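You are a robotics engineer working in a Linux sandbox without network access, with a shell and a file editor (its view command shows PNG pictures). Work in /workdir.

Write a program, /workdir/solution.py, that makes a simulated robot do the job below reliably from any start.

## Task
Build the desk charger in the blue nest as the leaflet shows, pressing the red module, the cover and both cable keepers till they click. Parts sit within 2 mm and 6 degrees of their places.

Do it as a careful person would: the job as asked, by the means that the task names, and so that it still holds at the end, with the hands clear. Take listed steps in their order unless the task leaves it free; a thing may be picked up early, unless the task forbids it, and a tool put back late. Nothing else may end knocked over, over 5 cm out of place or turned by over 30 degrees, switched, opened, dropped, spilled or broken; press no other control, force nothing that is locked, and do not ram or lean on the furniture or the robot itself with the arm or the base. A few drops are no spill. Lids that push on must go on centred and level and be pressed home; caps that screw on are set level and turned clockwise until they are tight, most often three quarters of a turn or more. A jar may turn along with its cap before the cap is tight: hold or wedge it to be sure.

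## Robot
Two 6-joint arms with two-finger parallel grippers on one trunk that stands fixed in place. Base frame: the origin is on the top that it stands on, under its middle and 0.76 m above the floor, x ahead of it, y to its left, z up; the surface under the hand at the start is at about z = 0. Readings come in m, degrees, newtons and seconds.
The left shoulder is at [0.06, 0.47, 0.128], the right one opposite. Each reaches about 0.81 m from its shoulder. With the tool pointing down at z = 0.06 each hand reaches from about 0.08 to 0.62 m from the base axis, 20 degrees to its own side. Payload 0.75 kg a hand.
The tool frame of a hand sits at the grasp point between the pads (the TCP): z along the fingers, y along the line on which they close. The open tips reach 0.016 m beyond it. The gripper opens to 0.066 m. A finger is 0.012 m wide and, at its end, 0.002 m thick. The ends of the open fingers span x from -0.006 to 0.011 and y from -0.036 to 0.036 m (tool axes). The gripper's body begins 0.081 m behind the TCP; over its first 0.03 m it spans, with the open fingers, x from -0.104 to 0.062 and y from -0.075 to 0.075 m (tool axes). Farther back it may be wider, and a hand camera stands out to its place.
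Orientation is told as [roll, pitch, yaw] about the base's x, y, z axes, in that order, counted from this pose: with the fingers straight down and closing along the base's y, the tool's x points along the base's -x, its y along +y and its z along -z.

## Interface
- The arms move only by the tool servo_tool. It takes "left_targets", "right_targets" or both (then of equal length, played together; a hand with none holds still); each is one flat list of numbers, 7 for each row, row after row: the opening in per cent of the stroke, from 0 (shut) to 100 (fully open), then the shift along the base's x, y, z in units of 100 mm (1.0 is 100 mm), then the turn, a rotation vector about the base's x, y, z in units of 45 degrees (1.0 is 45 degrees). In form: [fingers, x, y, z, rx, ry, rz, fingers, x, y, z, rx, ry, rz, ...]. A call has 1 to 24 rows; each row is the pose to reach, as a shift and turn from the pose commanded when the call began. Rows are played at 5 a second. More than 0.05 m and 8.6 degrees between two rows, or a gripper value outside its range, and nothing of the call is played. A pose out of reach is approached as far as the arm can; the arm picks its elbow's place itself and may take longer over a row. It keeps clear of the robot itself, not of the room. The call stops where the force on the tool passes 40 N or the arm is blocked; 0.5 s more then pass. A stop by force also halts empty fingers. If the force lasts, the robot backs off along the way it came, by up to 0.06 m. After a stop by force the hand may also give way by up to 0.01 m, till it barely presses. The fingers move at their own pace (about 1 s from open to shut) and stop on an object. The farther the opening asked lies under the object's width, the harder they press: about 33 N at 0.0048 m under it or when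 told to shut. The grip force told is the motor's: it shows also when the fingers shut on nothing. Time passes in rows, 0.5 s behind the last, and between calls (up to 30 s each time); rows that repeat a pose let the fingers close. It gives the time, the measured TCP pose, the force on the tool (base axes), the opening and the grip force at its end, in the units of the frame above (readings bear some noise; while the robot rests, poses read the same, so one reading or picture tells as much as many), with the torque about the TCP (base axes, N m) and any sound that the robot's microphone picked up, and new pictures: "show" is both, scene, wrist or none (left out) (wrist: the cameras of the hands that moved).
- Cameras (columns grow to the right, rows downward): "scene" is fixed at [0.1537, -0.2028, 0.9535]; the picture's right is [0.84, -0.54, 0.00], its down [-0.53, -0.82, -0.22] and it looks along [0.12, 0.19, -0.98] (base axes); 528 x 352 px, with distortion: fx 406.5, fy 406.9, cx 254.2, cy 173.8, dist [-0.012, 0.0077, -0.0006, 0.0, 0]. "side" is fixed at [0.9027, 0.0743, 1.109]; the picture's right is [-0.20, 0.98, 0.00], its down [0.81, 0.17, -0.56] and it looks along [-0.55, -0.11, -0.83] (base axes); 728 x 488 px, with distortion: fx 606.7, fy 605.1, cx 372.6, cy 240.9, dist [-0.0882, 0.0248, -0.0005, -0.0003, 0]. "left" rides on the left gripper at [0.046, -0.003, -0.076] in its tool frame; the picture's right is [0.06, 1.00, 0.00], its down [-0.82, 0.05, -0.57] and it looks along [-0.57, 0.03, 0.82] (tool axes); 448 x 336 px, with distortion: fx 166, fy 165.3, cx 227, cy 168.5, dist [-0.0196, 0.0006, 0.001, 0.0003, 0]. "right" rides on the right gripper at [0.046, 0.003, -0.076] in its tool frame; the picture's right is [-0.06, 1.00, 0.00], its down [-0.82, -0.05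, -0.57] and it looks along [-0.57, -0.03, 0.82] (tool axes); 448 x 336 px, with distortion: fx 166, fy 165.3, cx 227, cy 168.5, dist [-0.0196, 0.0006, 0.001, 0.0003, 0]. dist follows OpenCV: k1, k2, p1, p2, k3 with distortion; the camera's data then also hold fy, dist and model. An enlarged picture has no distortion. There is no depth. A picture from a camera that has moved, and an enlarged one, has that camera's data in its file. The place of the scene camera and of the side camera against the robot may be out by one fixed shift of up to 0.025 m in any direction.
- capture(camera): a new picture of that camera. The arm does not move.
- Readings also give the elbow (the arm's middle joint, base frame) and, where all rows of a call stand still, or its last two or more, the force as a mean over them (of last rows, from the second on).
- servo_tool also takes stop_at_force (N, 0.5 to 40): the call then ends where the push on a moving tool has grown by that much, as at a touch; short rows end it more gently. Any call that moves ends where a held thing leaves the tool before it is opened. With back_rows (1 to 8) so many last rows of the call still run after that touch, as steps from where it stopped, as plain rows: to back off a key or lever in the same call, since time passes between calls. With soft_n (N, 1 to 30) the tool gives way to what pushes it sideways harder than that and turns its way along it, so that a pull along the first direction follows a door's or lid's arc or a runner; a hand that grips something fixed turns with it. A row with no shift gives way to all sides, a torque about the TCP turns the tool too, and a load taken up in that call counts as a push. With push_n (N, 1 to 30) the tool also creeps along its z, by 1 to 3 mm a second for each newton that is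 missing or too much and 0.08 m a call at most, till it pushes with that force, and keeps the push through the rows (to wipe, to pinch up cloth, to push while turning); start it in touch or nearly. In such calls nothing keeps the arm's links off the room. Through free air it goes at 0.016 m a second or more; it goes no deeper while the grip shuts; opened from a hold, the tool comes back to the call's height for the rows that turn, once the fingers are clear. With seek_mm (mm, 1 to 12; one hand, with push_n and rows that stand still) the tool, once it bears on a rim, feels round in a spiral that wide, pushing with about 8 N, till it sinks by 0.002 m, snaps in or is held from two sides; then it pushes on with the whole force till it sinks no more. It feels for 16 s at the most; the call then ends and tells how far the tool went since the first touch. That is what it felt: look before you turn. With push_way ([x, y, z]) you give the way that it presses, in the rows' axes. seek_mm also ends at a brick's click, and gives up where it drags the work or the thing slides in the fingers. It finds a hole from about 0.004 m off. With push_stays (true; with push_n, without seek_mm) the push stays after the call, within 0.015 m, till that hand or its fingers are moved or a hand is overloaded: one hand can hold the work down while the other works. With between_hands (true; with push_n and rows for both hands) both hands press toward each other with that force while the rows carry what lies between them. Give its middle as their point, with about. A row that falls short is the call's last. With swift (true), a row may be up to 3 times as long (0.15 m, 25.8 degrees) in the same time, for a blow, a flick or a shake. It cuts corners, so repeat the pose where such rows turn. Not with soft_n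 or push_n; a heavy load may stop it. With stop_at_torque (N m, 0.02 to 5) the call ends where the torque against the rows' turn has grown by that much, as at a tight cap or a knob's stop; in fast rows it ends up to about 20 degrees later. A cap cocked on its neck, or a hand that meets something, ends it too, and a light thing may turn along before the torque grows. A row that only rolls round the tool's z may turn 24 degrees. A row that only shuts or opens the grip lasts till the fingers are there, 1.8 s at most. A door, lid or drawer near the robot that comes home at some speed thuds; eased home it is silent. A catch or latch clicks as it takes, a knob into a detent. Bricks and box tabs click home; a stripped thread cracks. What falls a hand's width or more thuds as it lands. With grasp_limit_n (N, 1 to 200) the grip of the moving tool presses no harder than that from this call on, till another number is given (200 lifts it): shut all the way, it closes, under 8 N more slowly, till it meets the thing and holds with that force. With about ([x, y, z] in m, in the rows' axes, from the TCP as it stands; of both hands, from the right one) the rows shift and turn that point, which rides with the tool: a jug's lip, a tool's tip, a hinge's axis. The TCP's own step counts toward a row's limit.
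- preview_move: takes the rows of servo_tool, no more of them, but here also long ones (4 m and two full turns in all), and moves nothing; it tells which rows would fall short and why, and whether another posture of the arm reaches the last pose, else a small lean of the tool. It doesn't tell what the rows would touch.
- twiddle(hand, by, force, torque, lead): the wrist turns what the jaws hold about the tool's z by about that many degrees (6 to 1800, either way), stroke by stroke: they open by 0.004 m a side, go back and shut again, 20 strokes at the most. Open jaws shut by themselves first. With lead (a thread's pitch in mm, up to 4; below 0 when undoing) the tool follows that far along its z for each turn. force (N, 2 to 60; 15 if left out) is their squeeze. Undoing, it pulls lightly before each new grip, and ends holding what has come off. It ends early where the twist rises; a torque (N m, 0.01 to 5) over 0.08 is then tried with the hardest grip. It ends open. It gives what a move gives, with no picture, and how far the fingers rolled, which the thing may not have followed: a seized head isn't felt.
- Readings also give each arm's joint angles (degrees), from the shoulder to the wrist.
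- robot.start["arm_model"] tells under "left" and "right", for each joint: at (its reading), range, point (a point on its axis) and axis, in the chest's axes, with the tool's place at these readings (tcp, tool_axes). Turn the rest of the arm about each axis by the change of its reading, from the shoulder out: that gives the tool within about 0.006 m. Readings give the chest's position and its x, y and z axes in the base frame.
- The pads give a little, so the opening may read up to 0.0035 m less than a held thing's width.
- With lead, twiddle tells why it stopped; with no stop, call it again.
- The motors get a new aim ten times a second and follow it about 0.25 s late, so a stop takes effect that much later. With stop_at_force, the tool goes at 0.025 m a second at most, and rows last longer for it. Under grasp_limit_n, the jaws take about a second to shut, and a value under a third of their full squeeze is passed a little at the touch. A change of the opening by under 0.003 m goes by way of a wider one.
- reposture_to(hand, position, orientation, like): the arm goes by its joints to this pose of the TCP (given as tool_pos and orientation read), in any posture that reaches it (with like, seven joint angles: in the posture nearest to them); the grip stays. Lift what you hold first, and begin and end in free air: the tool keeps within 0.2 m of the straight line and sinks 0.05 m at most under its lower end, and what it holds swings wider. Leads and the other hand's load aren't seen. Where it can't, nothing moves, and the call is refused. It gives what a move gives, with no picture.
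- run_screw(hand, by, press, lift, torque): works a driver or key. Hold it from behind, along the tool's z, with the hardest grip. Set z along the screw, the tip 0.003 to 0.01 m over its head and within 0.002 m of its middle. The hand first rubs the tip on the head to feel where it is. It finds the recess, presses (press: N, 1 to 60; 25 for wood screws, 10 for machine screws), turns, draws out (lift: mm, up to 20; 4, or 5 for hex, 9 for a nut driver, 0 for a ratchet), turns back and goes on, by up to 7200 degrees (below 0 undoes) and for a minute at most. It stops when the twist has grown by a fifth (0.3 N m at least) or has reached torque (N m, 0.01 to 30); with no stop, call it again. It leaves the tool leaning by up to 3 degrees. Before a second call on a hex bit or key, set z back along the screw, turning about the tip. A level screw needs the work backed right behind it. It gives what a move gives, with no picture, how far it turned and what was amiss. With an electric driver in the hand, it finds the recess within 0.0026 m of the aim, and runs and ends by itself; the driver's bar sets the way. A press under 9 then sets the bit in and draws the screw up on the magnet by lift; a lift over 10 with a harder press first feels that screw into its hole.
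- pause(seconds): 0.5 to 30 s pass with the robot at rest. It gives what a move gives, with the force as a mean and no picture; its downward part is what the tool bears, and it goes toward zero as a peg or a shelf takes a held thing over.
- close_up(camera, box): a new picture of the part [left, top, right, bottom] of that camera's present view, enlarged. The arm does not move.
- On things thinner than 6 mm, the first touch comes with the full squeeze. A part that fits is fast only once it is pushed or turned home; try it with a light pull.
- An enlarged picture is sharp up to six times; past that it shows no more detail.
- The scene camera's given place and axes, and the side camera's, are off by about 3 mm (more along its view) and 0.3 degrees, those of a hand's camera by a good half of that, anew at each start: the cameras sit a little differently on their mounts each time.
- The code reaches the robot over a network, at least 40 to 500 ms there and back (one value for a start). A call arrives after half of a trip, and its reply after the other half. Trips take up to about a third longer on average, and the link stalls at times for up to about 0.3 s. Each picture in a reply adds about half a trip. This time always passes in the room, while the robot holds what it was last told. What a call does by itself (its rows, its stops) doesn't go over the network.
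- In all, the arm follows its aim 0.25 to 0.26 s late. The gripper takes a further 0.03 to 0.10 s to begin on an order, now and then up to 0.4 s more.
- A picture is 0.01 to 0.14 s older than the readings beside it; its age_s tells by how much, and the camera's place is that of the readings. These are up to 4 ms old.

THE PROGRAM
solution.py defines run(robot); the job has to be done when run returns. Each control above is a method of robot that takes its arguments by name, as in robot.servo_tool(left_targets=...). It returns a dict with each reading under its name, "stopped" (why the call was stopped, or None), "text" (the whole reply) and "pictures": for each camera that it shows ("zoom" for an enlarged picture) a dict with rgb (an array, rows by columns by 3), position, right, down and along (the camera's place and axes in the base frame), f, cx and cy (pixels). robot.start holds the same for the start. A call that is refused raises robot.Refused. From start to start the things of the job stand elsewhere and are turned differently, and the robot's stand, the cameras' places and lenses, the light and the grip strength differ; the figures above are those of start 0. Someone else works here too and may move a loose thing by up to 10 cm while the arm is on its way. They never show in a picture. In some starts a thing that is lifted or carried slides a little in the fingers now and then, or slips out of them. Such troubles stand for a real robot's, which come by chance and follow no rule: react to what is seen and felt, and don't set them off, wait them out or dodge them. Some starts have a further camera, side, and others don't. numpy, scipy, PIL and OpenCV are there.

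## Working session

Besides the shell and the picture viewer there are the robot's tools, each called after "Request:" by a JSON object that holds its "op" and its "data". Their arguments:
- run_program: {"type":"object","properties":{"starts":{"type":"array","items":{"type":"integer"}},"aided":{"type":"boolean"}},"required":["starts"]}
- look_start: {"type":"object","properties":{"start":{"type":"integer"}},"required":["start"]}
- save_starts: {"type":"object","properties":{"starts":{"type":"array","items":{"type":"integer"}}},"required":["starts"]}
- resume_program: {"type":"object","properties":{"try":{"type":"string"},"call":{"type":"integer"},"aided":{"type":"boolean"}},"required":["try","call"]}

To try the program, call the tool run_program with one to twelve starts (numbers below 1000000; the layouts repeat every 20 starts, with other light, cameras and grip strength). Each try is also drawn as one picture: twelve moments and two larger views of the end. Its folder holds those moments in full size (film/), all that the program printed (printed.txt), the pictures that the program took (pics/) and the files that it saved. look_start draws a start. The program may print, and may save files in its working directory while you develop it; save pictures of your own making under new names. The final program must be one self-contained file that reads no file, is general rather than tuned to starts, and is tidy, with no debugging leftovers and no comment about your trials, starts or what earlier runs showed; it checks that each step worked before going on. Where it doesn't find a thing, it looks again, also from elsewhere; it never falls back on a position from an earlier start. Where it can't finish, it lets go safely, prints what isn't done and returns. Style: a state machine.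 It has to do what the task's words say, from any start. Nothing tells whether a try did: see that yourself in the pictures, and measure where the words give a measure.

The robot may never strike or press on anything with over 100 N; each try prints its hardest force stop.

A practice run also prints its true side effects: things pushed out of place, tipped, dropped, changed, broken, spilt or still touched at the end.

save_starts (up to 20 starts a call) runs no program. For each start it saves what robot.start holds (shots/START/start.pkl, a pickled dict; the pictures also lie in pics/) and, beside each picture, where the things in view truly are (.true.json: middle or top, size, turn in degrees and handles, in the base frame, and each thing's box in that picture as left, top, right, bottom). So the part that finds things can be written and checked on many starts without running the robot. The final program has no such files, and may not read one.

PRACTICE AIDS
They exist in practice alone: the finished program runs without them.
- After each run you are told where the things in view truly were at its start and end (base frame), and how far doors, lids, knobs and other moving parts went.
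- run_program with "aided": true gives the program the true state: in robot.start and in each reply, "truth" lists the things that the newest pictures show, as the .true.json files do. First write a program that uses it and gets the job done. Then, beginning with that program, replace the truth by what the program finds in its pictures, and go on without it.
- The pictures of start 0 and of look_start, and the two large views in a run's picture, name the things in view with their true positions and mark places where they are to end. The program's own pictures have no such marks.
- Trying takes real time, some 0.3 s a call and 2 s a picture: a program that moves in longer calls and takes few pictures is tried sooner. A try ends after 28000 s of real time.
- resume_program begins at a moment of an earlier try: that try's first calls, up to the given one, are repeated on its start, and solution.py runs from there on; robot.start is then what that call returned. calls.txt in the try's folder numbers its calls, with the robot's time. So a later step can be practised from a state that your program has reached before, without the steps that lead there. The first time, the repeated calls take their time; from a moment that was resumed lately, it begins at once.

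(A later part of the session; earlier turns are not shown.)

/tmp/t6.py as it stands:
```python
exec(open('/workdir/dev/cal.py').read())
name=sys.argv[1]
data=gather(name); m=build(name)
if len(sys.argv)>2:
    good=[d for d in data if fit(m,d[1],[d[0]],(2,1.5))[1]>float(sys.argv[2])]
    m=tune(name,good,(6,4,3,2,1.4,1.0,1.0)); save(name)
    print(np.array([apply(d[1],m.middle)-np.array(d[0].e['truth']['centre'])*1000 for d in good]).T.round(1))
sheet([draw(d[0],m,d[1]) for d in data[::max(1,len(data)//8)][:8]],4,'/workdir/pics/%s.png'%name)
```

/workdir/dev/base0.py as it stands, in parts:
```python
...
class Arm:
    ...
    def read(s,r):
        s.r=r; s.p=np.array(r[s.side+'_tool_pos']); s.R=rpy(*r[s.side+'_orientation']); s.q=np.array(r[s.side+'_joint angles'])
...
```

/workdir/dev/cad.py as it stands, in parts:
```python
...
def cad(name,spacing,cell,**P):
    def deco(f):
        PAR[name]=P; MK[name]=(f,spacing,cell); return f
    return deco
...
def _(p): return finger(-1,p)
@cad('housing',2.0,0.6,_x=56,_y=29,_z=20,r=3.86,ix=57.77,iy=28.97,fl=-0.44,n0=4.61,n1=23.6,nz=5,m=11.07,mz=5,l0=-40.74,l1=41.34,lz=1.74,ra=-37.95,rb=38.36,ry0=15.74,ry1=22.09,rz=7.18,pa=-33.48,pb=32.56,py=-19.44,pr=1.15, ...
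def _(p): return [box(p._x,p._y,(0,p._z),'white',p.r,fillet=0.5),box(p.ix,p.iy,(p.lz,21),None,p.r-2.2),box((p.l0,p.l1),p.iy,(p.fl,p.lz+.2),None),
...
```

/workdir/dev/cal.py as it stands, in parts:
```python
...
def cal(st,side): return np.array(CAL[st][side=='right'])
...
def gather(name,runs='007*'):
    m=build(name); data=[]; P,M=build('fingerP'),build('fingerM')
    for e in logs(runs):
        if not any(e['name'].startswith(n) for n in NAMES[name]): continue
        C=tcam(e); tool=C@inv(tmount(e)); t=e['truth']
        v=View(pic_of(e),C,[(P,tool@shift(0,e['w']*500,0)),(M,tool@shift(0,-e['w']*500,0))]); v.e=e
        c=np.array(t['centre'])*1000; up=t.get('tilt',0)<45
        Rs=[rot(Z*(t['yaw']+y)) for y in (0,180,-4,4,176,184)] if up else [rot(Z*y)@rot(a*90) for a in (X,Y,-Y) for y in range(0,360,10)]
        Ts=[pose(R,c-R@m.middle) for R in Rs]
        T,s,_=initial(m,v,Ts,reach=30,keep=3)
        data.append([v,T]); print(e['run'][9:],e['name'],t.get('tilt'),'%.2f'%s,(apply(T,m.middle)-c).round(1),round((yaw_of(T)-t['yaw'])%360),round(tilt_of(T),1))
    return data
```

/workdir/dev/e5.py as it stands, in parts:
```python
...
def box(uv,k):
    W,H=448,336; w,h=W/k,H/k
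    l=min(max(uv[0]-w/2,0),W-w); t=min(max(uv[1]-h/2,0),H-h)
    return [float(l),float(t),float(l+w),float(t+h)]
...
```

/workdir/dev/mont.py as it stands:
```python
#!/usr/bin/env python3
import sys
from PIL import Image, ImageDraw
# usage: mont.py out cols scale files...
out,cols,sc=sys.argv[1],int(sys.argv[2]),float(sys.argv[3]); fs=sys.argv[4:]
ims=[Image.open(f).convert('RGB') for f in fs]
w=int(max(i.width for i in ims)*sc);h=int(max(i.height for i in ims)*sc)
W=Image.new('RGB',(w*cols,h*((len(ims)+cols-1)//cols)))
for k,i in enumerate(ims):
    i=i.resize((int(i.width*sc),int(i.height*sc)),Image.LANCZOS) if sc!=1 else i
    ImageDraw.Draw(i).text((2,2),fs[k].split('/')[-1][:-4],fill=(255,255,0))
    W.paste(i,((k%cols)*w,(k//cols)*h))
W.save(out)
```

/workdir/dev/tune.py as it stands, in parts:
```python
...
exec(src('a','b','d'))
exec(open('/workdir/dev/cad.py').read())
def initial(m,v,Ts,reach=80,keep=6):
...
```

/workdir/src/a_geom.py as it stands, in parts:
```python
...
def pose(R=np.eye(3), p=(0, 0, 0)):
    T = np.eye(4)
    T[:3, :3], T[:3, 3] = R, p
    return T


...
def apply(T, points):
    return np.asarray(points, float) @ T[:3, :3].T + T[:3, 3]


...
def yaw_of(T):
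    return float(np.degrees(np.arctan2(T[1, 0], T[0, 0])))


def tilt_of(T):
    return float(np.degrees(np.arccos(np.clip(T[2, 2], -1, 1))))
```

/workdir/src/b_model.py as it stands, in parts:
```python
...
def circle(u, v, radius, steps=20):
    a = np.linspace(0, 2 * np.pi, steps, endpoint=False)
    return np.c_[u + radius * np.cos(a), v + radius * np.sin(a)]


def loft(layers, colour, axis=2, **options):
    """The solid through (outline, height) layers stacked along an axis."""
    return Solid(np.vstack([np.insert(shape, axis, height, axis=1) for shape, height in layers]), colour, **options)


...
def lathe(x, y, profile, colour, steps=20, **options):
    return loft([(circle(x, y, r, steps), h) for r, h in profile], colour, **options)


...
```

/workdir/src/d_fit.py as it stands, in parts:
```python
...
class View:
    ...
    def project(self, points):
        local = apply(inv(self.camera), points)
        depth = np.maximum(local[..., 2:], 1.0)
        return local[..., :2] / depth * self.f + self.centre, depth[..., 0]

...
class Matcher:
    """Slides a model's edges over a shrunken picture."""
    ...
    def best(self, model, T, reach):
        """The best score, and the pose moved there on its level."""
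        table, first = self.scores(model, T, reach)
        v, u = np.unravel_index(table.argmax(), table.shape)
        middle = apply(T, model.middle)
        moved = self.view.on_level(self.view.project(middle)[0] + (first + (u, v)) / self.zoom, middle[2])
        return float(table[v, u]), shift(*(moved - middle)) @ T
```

View /workdir/pics/z.png

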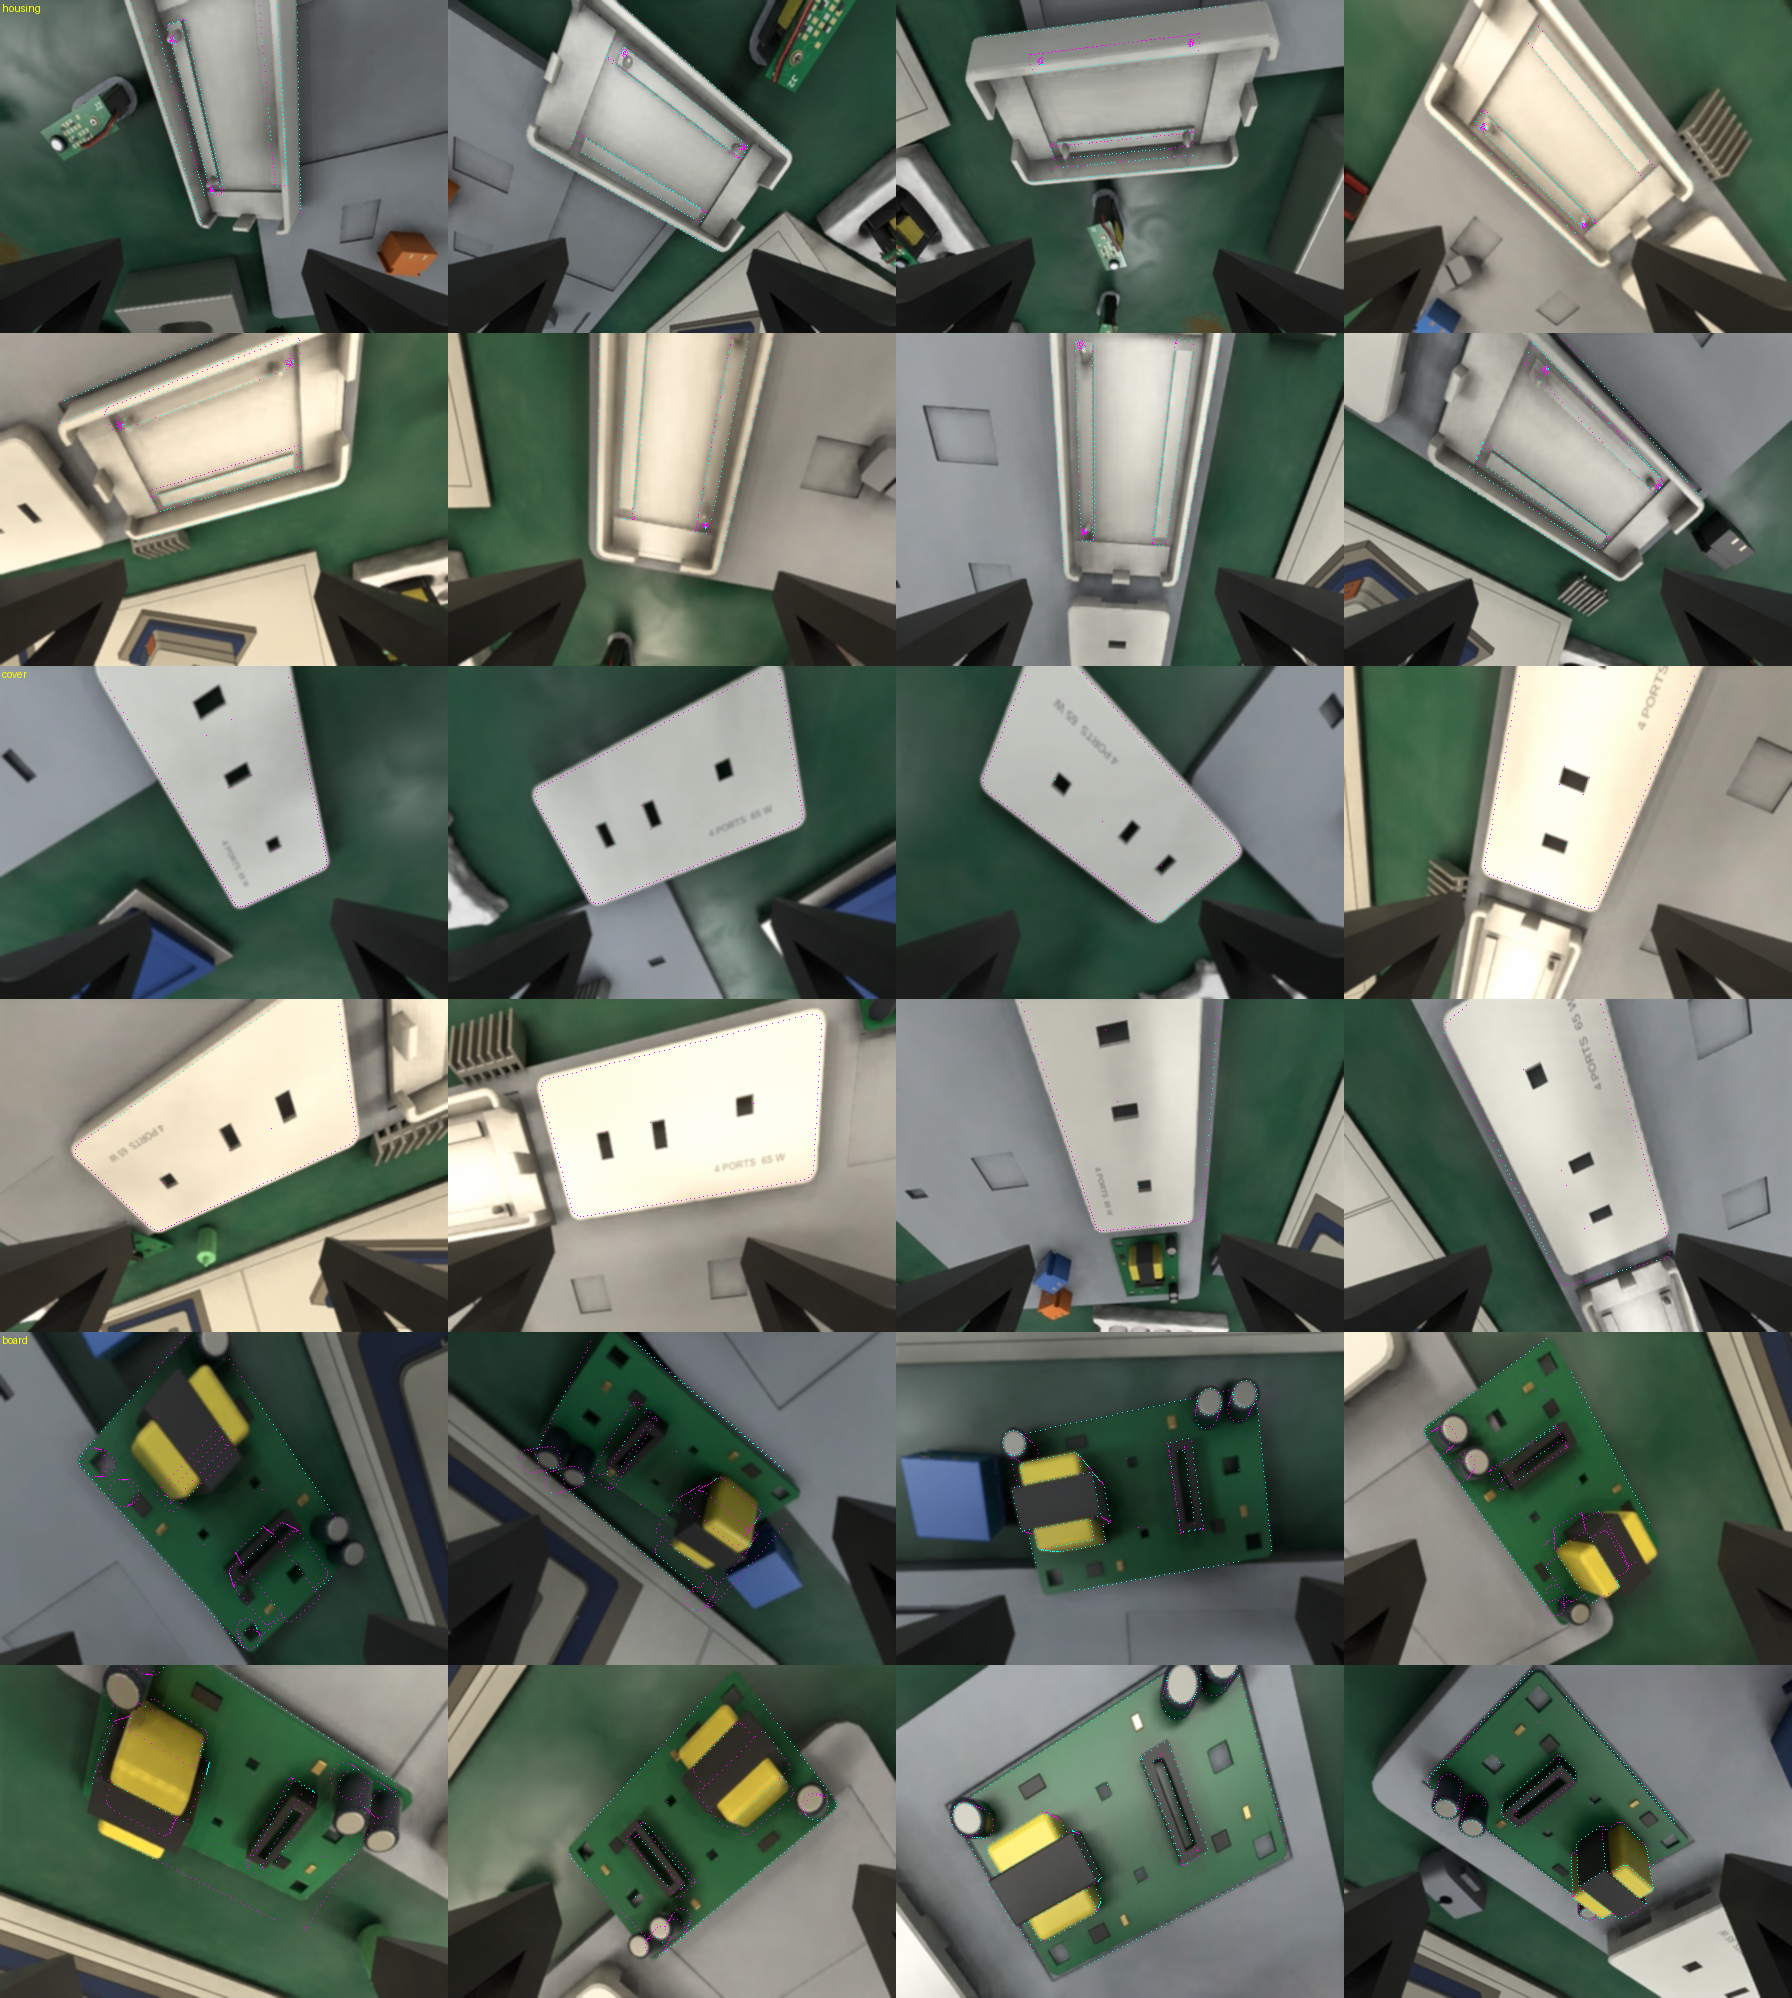

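```bash
cd /workdir && export OMP_NUM_THREADS=1 OPENBLAS_NUM_THREADS=1 && python - <<'E'
s=open('/workdir/dev/cad.py').read()
a=s.index("@cad('housing'")
s=s[:a]+'''@cad('housing',2.0,0.6,_x=56,_y=29,_z=20,r=5,ix=53.6,iy=26.6,fl=2,n0=4,n1=21.5,m=11,l0=-38,l1=38,lz=4.5,ra=-35,rb=35,ry0=15,ry1=21,rz=5,pa=-31,pb=31,py=-18,pr=1.9,pz=8,pt=11,ptr=0.6)
def _(p): return [box(p._x,p._y,(0,p._z),'white',p.r,fillet=0.5),box(p.ix,p.iy,(p.lz,p._z),None,p.r-2.2),box((p.l0,p.l1),p.iy,(p.fl,p.lz),None),
    box((p.ix,p._x),(p.n0,p.n1),(p.lz,p._z),None),box((p.ix,p._x),(-p.n0,-p.n1),(p.lz,p._z),None),box((-p._x,-p.ix),p.m,(p.lz,p._z),None),
    box((p.ra,p.rb),(p.ry0,p.ry1),(p.fl,p.rz),'white'),box((p.ra,p.rb),(-p.ry0,-p.ry1),(p.fl,p.rz),'white')]+[lathe(x,p.py,[(p.pr,p.rz),(p.pr,p.pz),(p.ptr,p.pt)],'white',12) for x in (p.pa,p.pb)]
@cad('cover',2.0,0.6,_x=56,_y=29,_z=18,r=5,z0=4,h0=-27,h1=-8,hx=2.5,hy=5.2,lx=27,ly=0,ls=3,n0=4,n1=21.5,nz=10,m=11)
def _(p): return [box(p._x,p._y,(p.z0,p._z),'white',p.r,fillet=0.6),box(53.6,26.6,(p.z0,16),None,2.8),
    box((53.6,56),(p.n0,p.n1),(p.z0,p.nz),None),box((53.6,56),(-p.n0,-p.n1),(p.z0,p.nz),None),box((-56,-53.6),p.m,(p.z0,p.nz),None)]+[
    box((x-p.hx,x+p.hx),p.hy,(16,18),None) for x in (p.h0,p.h1)]+[box((p.lx-p.ls,p.lx+p.ls),(p.ly-p.ls,p.ly+p.ls),(16,18),None)]
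@cad('board',1.5,0.5,_x=36,_y=23,_t=1.6,r=2,hx0=-31,hx1=31,hy=-18,hs=2.3,cx=-1,cy=9.6,cs=1.5,gx=27,gy=0,gs=2.3,k0=-31.7,k1=-11,ky=5.3,kz=21.7,y0=-28.8,y1=-13,yy=12,yz=20.5,s0=9.8,s1=16.3,sy=12,sz=6.7,sw=1.2,sl=9.5,ax=-30.8,ay=17.8,bx=22,by=17.9,dx=31,dy=17.9,ar=3.7,az=13)
def _(p): return [box(p._x,p._y,(0,p._t),'green',p.r)]+[box((x-s,x+s),(y-s,y+s),(0,p._t),None) for x,y,s in ((p.hx0,p.hy,p.hs),(p.hx1,p.hy,p.hs),(p.cx,p.cy,p.cs),(p.cx,-p.cy,p.cs),(p.gx,p.gy,p.gs))]+[
    box((p.y0,p.y1),(s*p.ky,s*p.yy),(p._t,p.yz),'yellow',fillet=1) for s in (-1,1)]+[box((p.k0,p.k1),p.ky,(p._t,p.kz),'black'),box((p.s0,p.s1),p.sy,(p._t,p.sz),'black'),
    box(((p.s0+p.s1)/2-p.sw,(p.s0+p.s1)/2+p.sw),p.sl,(p._t,p.sz),None)]+[q for x,y in ((p.ax,p.ay),(p.bx,p.by),(p.dx,p.dy)) for q in (lathe(x,y,[(p.ar,p._t),(p.ar,p.az)],'black',16,fillet=0.5),lathe(x,y,[(p.ar-.8,p.az-.3),(p.ar-.8,p.az)],'metal',16,paint=True))]
def block(c,p): return [box((p.x0,p.x1),p._y,(0,p._z),c,fillet=0.3),box((p.x1,p.x2),p.ny,(p._nz,p._z),c),box((p.x2,p.x3),p.fy,(p._fz,p._z),c,fillet=0.3)]+[
    box((p.g0,p.g1),(s*p.gy0,s*p.gy1),(p._z-.3,p._z),'gold',paint=True) for s in (-1,1)]
@cad('port',1.0,0.4,x0=-9,x1=3,x2=7.3,x3=8.8,_y=10.5,ny=8,fy=10.5,_z=21,_nz=0,_fz=0,g0=-8,g1=-4.7,gy0=3,gy1=5)
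def _(p): return block('blue',p)
@cad('inlet',1.0,0.4,x0=-9,x1=3,x2=7.3,x3=8.8,_y=13,ny=10.5,fy=13,_z=21,_nz=0,_fz=0,g0=-8,g1=-4.7,gy0=3,gy1=5)
def _(p): return block('black',p)
@cad('cooler',1.2,0.3,_x=5,_y=15,z0=4,_z=26,sp=1.2,ft=1.4,py=9.6,pr=1.2,pz=2,pt=0.4)
def _(p): return [box(p.sp,p._y,(p.z0,p._z),'metal')]+[box((s*p.sp,s*p._x),(y-p.ft/2,y+p.ft/2),(p.z0,p._z),'metal') for s in (-1,1) for y in np.linspace(-1,1,7)*(p._y-p.ft/2)]+[
    lathe(0,y,[(p.pt,0),(p.pr,p.pz),(p.pr,p.z0)],'metal',10) for y in (-p.py,p.py)]
@cad('guide',1.0,0.4,_r=6,z0=4,z1=26,b0=0.8,b1=1.9,bz=3,t0=1,t1=2.5,tz=28,_z=32)
def _(p): return [lathe(0,0,[(p._r,p.z0),(p._r,p.z1)],'mint',24,fillet=0.4),lathe(0,0,[(p.b0,0),(p.b1,p.bz),(p.b1,p.z0)],'mint',12),lathe(0,0,[(p.t1,p.z1),(p.t1,p.tz),(p.t0,p._z)],'mint',12)]
@cad('module',1.0,0.3,_x=3,_y=13,_z=22,bz=18,px=0.9,py=12,z0=4.5,gx=0.8,gy=9,cx=2.4,cy=7.5,c0=5.5,c1=16.5)
def _(p): return [box(p._x,p._y,(p.bz,p._z),'red',fillet=0.4),box(p.px,p.py,(p.z0,p.bz),'red'),box(p.gx,p.gy,(0,p.z0),'gold')]+[box((s*p.px,s*p.cx),p.cy,(p.c0,p.c1),'black') for s in (-1,1)]
@cad('keeper',1.0,0.4,_x=7,_y=13,_z=16,r=3.5,z0=3.5,fx=2,fy=5,sw=0.9,bz=12,br=2.2)
def _(p): return [box(p._x,p._y,(p.z0,p._z),'grey',p.r,fillet=0.3),box(p.fx,p.fy,(0,p.z0),'grey',fillet=0.4),box(7,p.sw,(p.bz,16),None),loft([(circle(0,p.bz,p.br,14),x) for x in (-7,7)],None,axis=0)]
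'''
open('/workdir/dev/cad.py','w').write(s)
s=open('/workdir/dev/cal.py').read()
a=s.index("        Rs=[rot(Z*(t['yaw']")
s=s[:a]+'''        tl=t.get('tilt',0)
        Rs=[rot(rot(Z*a)@X*tl)@rot(Z*(t['yaw']+y)) for y in (0,) for a in (range(0,360,15) if tl>3 else [0])] if up else [rot(Z*y)@rot(a*90) for a in (X,Y,-Y) for y in range(0,360,10)]
        Ts=[pose(R,c-R@m.middle) for R in Rs]
        M_=Matcher(v,90/(v.f*m.size/v.project(c)[1]))
        cs=sorted([M_.best(m,T,35) for T in Ts],key=lambda x:-x[0])[:4]
        h=np.diag([.1,.1,.4,4,4,.1]) if tl<3 else np.diag([.1,.1,.4,.1,.1,.02])
        T,s,_=max([fit(m,T,[v],(9,6,4,2.5,1.6,1.0),prior=(T,h)) for _,T in cs],key=lambda x:x[1])
        data.append([v,T,h]); print(e['run'][9:],e['name'],tl,'%.2f'%s,(apply(T,m.middle)-c).round(1),round((yaw_of(T)-t['yaw'])%360),round(tilt_of(T),1),end=' | ')
    print()
    return data
'''
open('/workdir/dev/cal.py','w').write(s)
E
sed -i 's/m=tune(name,good,(6,4,3,2,1.4,1.0,1.0)); save(name)/m=tune(name,good,(4,3,2,1.4,1.0,1.0),damp=3); save(name)/' /tmp/t6.py
(python /tmp/t6.py housing 0.3 > /tmp/o1; python /tmp/t6.py cover 0.3 >> /tmp/o1) & python /tmp/t6.py board 0.3;  wait; cat /tmp/o1; python dev/mont.py pics/z.png 1 1 pics/{housing,cover,board}.png
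```

```text
0 main_board2_0 19 0.58 [ 0.4  5.4 -1. ] 0 18.1 | 0 main_board2_1 19 0.50 [ 1.1  5.4 -0.5] 0 18.3 | 0 main_board2_2 19 0.52 [ 0.7  5.8 -0.4] 0 17.8 | 14 main_board2_0 25 0.56 [-0.1  0.8  1.5] 360 25.1 | 14 main_board2_1 25 0.55 [0.2 0.7 1.2] 360 25.0 | 14 main_board2_2 25 0.60 [-0.1  0.5  1.2] 360 24.8 | 3 main_board2_0 0 0.58 [-1.8 -0.5  2.3] 360 0.4 | 3 main_board2_1 0 0.60 [-2.5 -0.6  1.6] 360 1.0 | 3 main_board2_2 0 0.62 [-1.3 -0.7  1.9] 360 0.3 | 8 main_board2_0 0 0.64 [0.3 2.6 2.3] 0 0.2 | 8 main_board2_1 0 0.55 [-0.2  2.1  2.9] 0 0.3 | 8 main_board2_2 0 0.59 [-0.5  2.   3.1] 0 0.4 | 
board support [0.66 0.56 0.62 0.66 0.61 0.69 0.67 0.68 0.72 0.73 0.64 0.66]
_x=36.00,_y=23.00,_t=1.60,r=2.12,hx0=-31.09,hx1=31.03,hy=-18.02,hs=2.40,cx=-0.99,cy=10.03,cs=1.44,gx=26.67,gy=0.02,gs=1.76,k0=-31.87,k1=-10.21,ky=5.38,kz=21.24,y0=-28.92,y1=-13.06,yy=10.93,yz=20.84,s0=9.52,s1=16.50,sy=11.95,sz=6.55,sw=1.36,sl=9.55,ax=-30.92,ay=18.04,bx=21.93,by=17.97,dx=31.07,dy=17.92,ar=3.74,az=12.79
sd r:0.35 hx0:0.13 hx1:0.12 hy:0.09 hs:0.06 cx:0.11 cy:0.10 cs:0.07 gx:0.85 gy:0.39 gs:0.39 k0:0.12 k1:0.11 ky:0.04 kz:0.17 y0:0.12 y1:0.11 yy:0.06 yz:0.17 s0:0.08 s1:0.08 sy:0.09 sz:0.15 sw:0.05 sl:0.15 ax:0.11 ay:0.09 bx:0.10 by:0.08 dx:0.10 dy:0.09 ar:0.03 az:0.14
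[[ 0.4  1.   0.6 -0.2  0.2 -0.2 -1.8 -2.4 -1.3  0.2 -0.2 -0.5]
 [ 5.3  5.3  5.8  0.8  0.8  0.6 -0.5 -0.5 -0.8  2.6  2.1  2. ]
 [-1.1 -0.5 -0.7  1.3  1.3  1.2  2.   1.3  1.4  2.2  2.5  2.8]]
0 lower_housing1_0 23 0.65 [-0.7  2.  -1.7] 0 23.9 | 0 lower_housing1_1 23 0.56 [ 0.4  1.1 -1.3] 0 22.8 | 0 lower_housing1_2 23 0.61 [-0.   2.3 -1. ] 0 23.7 | 14 lower_housing1_0 0 0.56 [ 0.5  3.2 -1. ] 360 2.3 | 14 lower_housing1_1 0 0.51 [-0.8  4.8  0.9] 0 1.6 | 14 lower_housing1_2 0 0.57 [0.9 4.9 2.6] 360 0.9 | 3 lower_housing1_0 0 0.63 [-0.5 -0.8  0.7] 360 0.2 | 3 lower_housing1_1 0 0.59 [-1.1 -0.1  1.9] 360 0.4 | 3 lower_housing1_2 0 0.59 [-0.5 -0.5  1.9] 360 1.7 | 8 lower_housing1_0 0 0.49 [-0.6  3.5  2.9] 360 2.0 | 8 lower_housing1_1 0 0.55 [-2.4  3.8  4. ] 360 2.7 | 8 lower_housing1_2 0 0.55 [-2.8  3.3  1.4] 360 1.3 | 
housing support [0.83 0.73 0.78 0.78 0.75 0.71 0.77 0.77 0.79 0.74 0.74 0.78]
_x=56.00,_y=29.00,_z=20.00,r=4.67,ix=53.16,iy=26.21,fl=6.66,n0=4.61,n1=21.45,m=11.04,l0=-38.95,l1=39.17,lz=6.54,ra=-35.14,rb=34.70,ry0=15.66,ry1=22.23,rz=5.98,pa=-31.27,pb=31.14,py=-18.25,pr=2.08,pz=9.71,pt=14.38,ptr=0.68
sd r:0.33 ix:0.10 iy:0.04 fl:0.22 n0:0.17 n1:0.18 m:0.16 l0:0.11 l1:0.10 lz:0.20 ra:1.15 rb:1.15 ry0:1.15 ry1:1.15 rz:1.15 pa:0.31 pb:0.30 py:0.22 pr:0.23 pz:1.00 pt:0.72 ptr:0.24
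[[-0.4  0.3  0.1  0.5 -0.  -0.3 -0.3 -1.  -0.4 -0.9 -1.5 -0.9]
 [ 2.1  1.1  2.4  3.9  3.5  4.1 -0.8 -0.3 -0.5  3.3  3.6  3.2]
 [-1.7 -1.  -1.4 -1.1 -1.4 -1.1  0.8  1.8  1.7  2.9  3.3  2.1]]
0 top_cover9_0 10 0.63 [4.9 1.9 2.5] 1 11.9 | 0 top_cover9_1 10 0.83 [1.7 2.4 1.9] 360 10.6 | 0 top_cover9_2 10 0.76 [1.5 2.4 2.1] 360 6.1 | 14 top_cover9_0 0 0.86 [-0.4  3.7  0.5] 360 0.1 | 14 top_cover9_1 0 0.76 [-0.8  3.   0.9] 360 1.0 | 14 top_cover9_2 0 0.85 [-0.9  3.1  1. ] 360 0.2 | 3 top_cover9_0 0 0.60 [-0.4  4.3  4.4] 360 3.9 | 3 top_cover9_1 0 0.78 [-1.  -0.1  3.5] 360 0.4 | 3 top_cover9_2 0 0.70 [-1.3 -1.   2.6] 360 1.0 | 8 top_cover9_0 0 0.78 [0.4 3.  4. ] 360 0.3 | 8 top_cover9_1 0 0.78 [-0.3  3.6  4.9] 0 1.0 | 8 top_cover9_2 0 0.80 [0.5 3.3 4.3] 360 0.3 | 
cover support [0.71 0.87 0.81 0.87 0.84 0.91 0.69 0.87 0.8  0.86 0.82 0.87]
_x=56.00,_y=29.00,_z=18.00,r=5.27,z0=6.39,h0=-27.17,h1=-8.06,hx=2.60,hy=5.21,lx=29.48,ly=0.85,ls=0.19,n0=4.00,n1=21.50,nz=10.00,m=10.68
sd r:0.29 z0:0.56 h0:0.13 h1:0.11 hx:0.06 hy:0.09 lx:1.07 ly:0.71 ls:0.78 n0:1.15 n1:1.15 nz:1.15 m:1.14
[[ 4.9  1.6  1.5 -0.4 -1.2 -0.9 -0.5 -1.  -1.1  0.4 -0.4  0.5]
 [ 1.6  2.2  2.3  3.6  3.   3.1  4.2 -0.2 -1.   2.9  3.6  3.2]
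 [ 3.6  3.1  3.3  1.6  2.6  2.2  5.4  4.7  4.   5.2  6.3  5.4]]
```

View /workdir/pics/z.png

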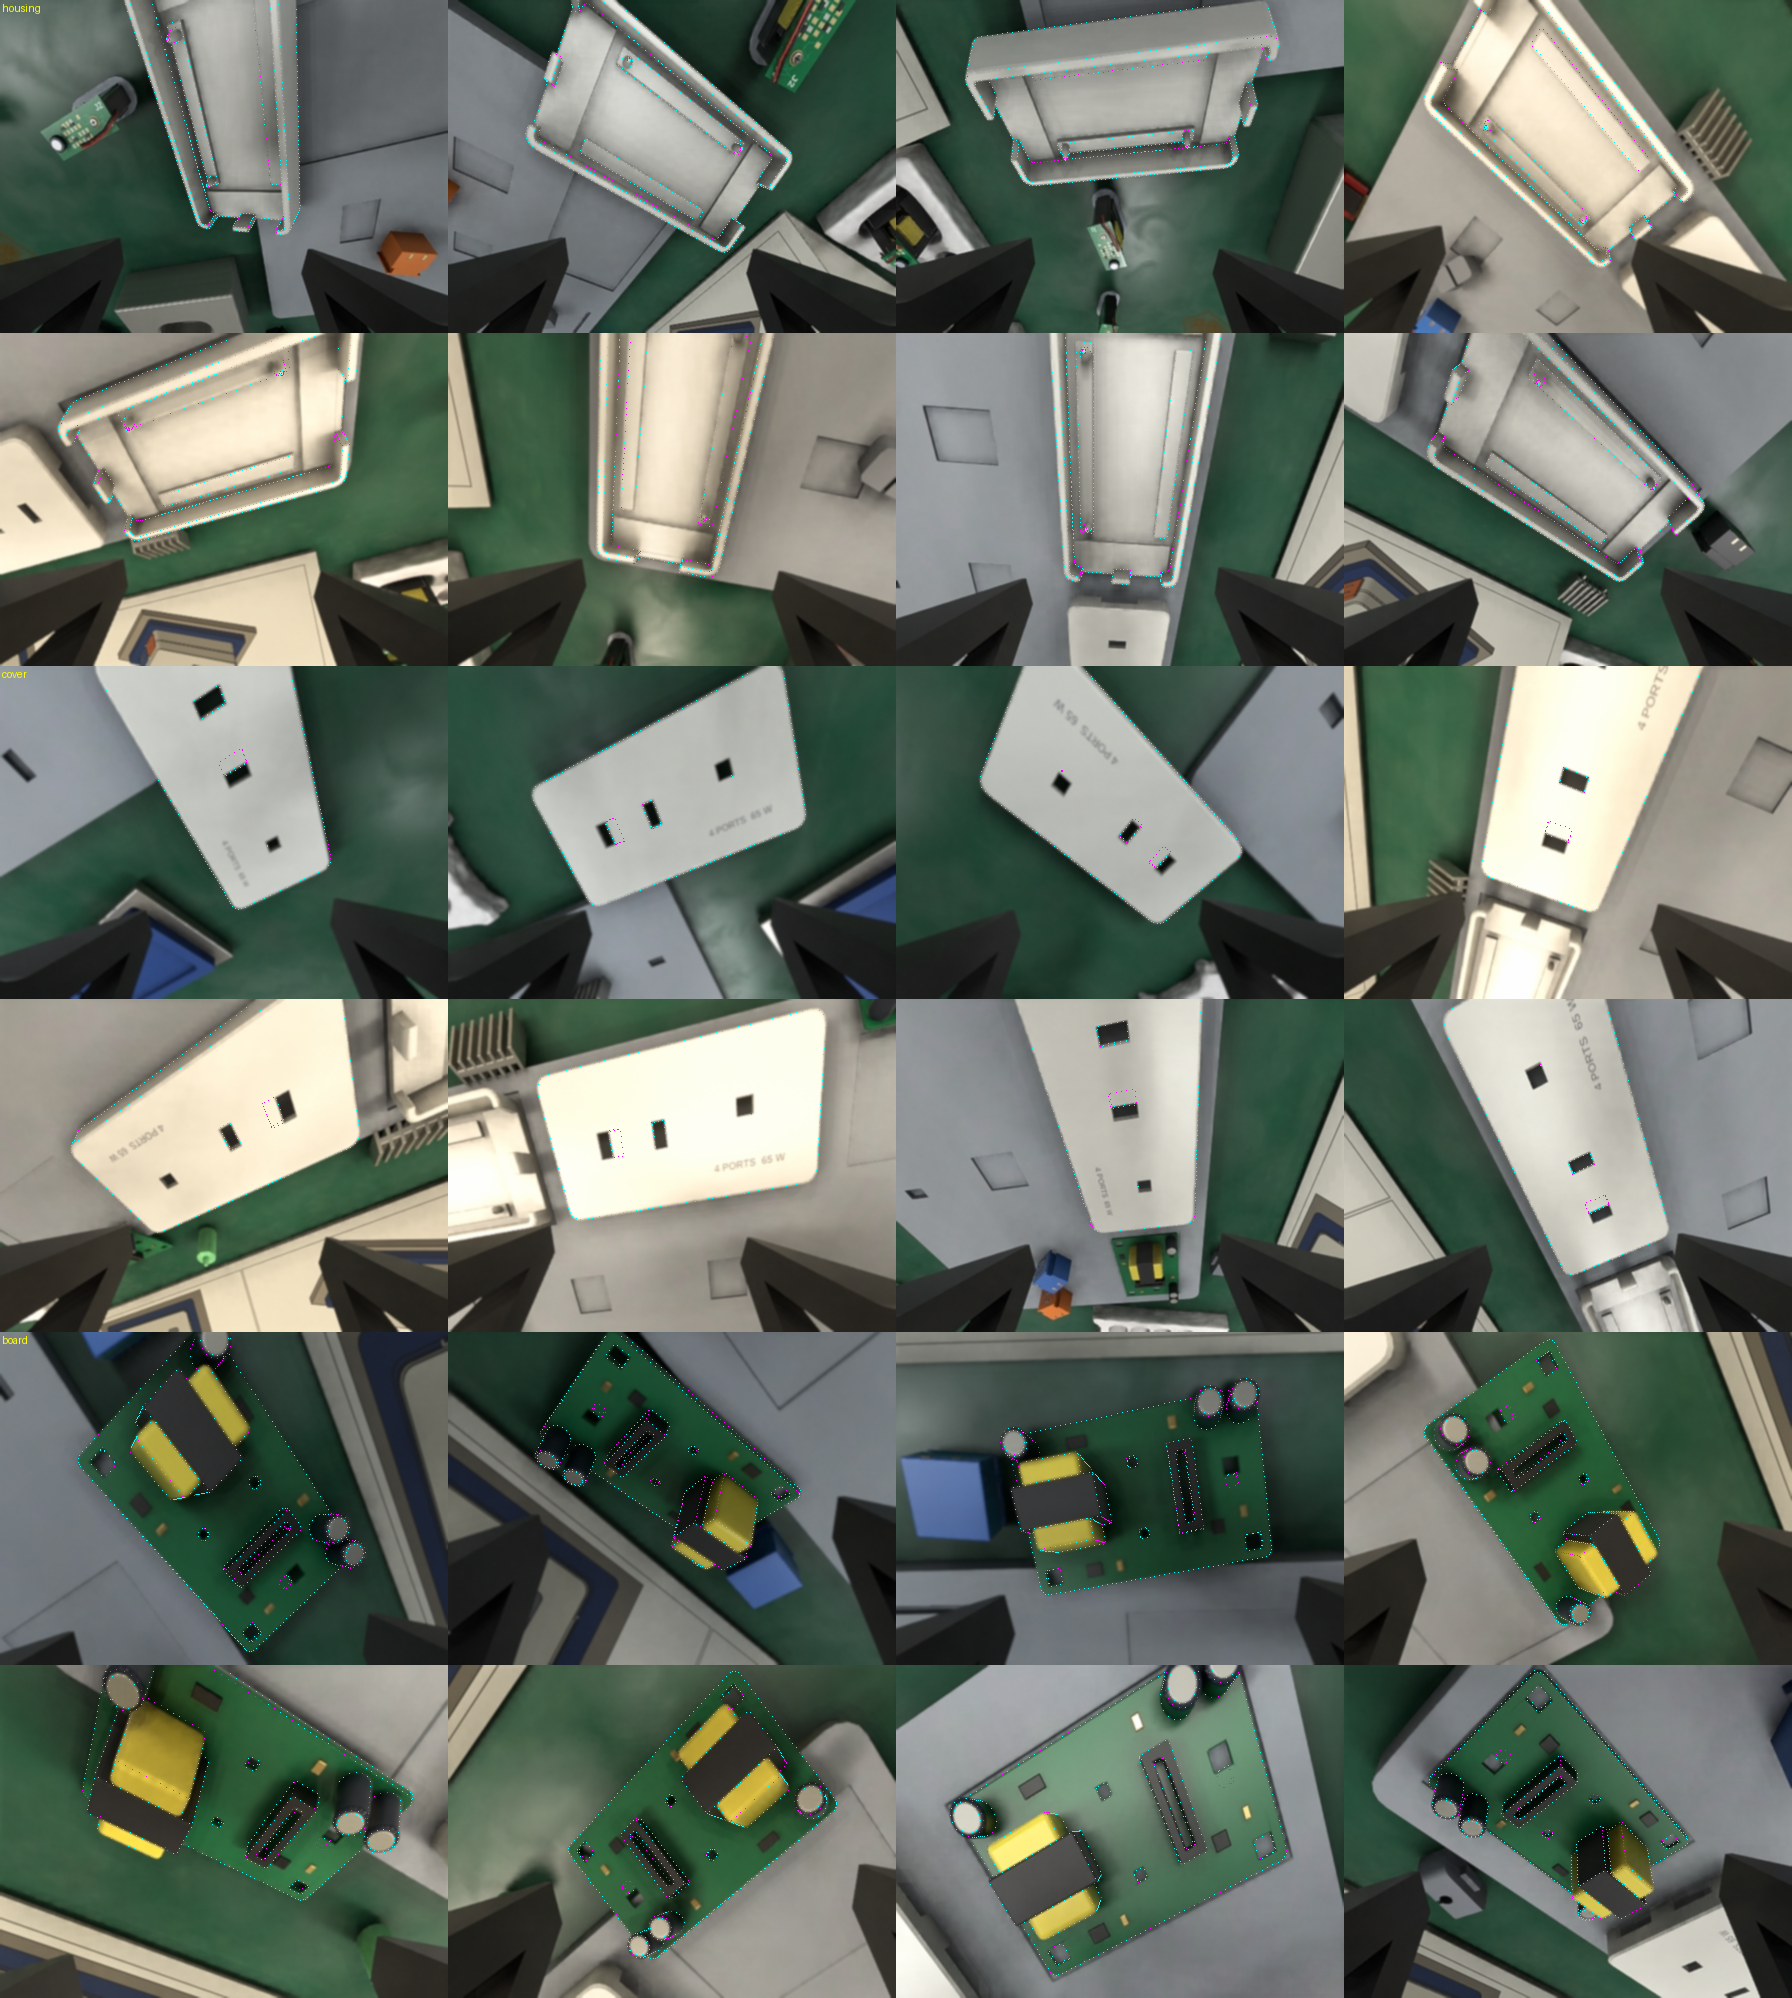

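```bash
cd /workdir; ls; ls src dev runs; wc -l src/* dev/*.py
```

```text
dev
pics
runs
shots
solution.py
src
start0
dev:
base0.py
cad.py
cal.py
e1.py
e2.py
e3.py
e4.py
e5.py
lab.py
mont.py
nest_poses.pkl
tune.py

runs:
002_start1
003_start0
004_start1
005_start1
006_start1
007_start0
007_start14
007_start3
007_start8
008_start0
008_start3
009_start0
009_start7
010_start3

src:
a_geom.py
b_model.py
d_fit.py
   79 src/a_geom.py
  185 src/b_model.py
  186 src/d_fit.py
   78 dev/base0.py
   45 dev/cad.py
   38 dev/cal.py
    9 dev/e1.py
   76 dev/e2.py
   36 dev/e3.py
   38 dev/e4.py
   25 dev/e5.py
   48 dev/lab.py
   13 dev/mont.py
   68 dev/tune.py
  924 total
```

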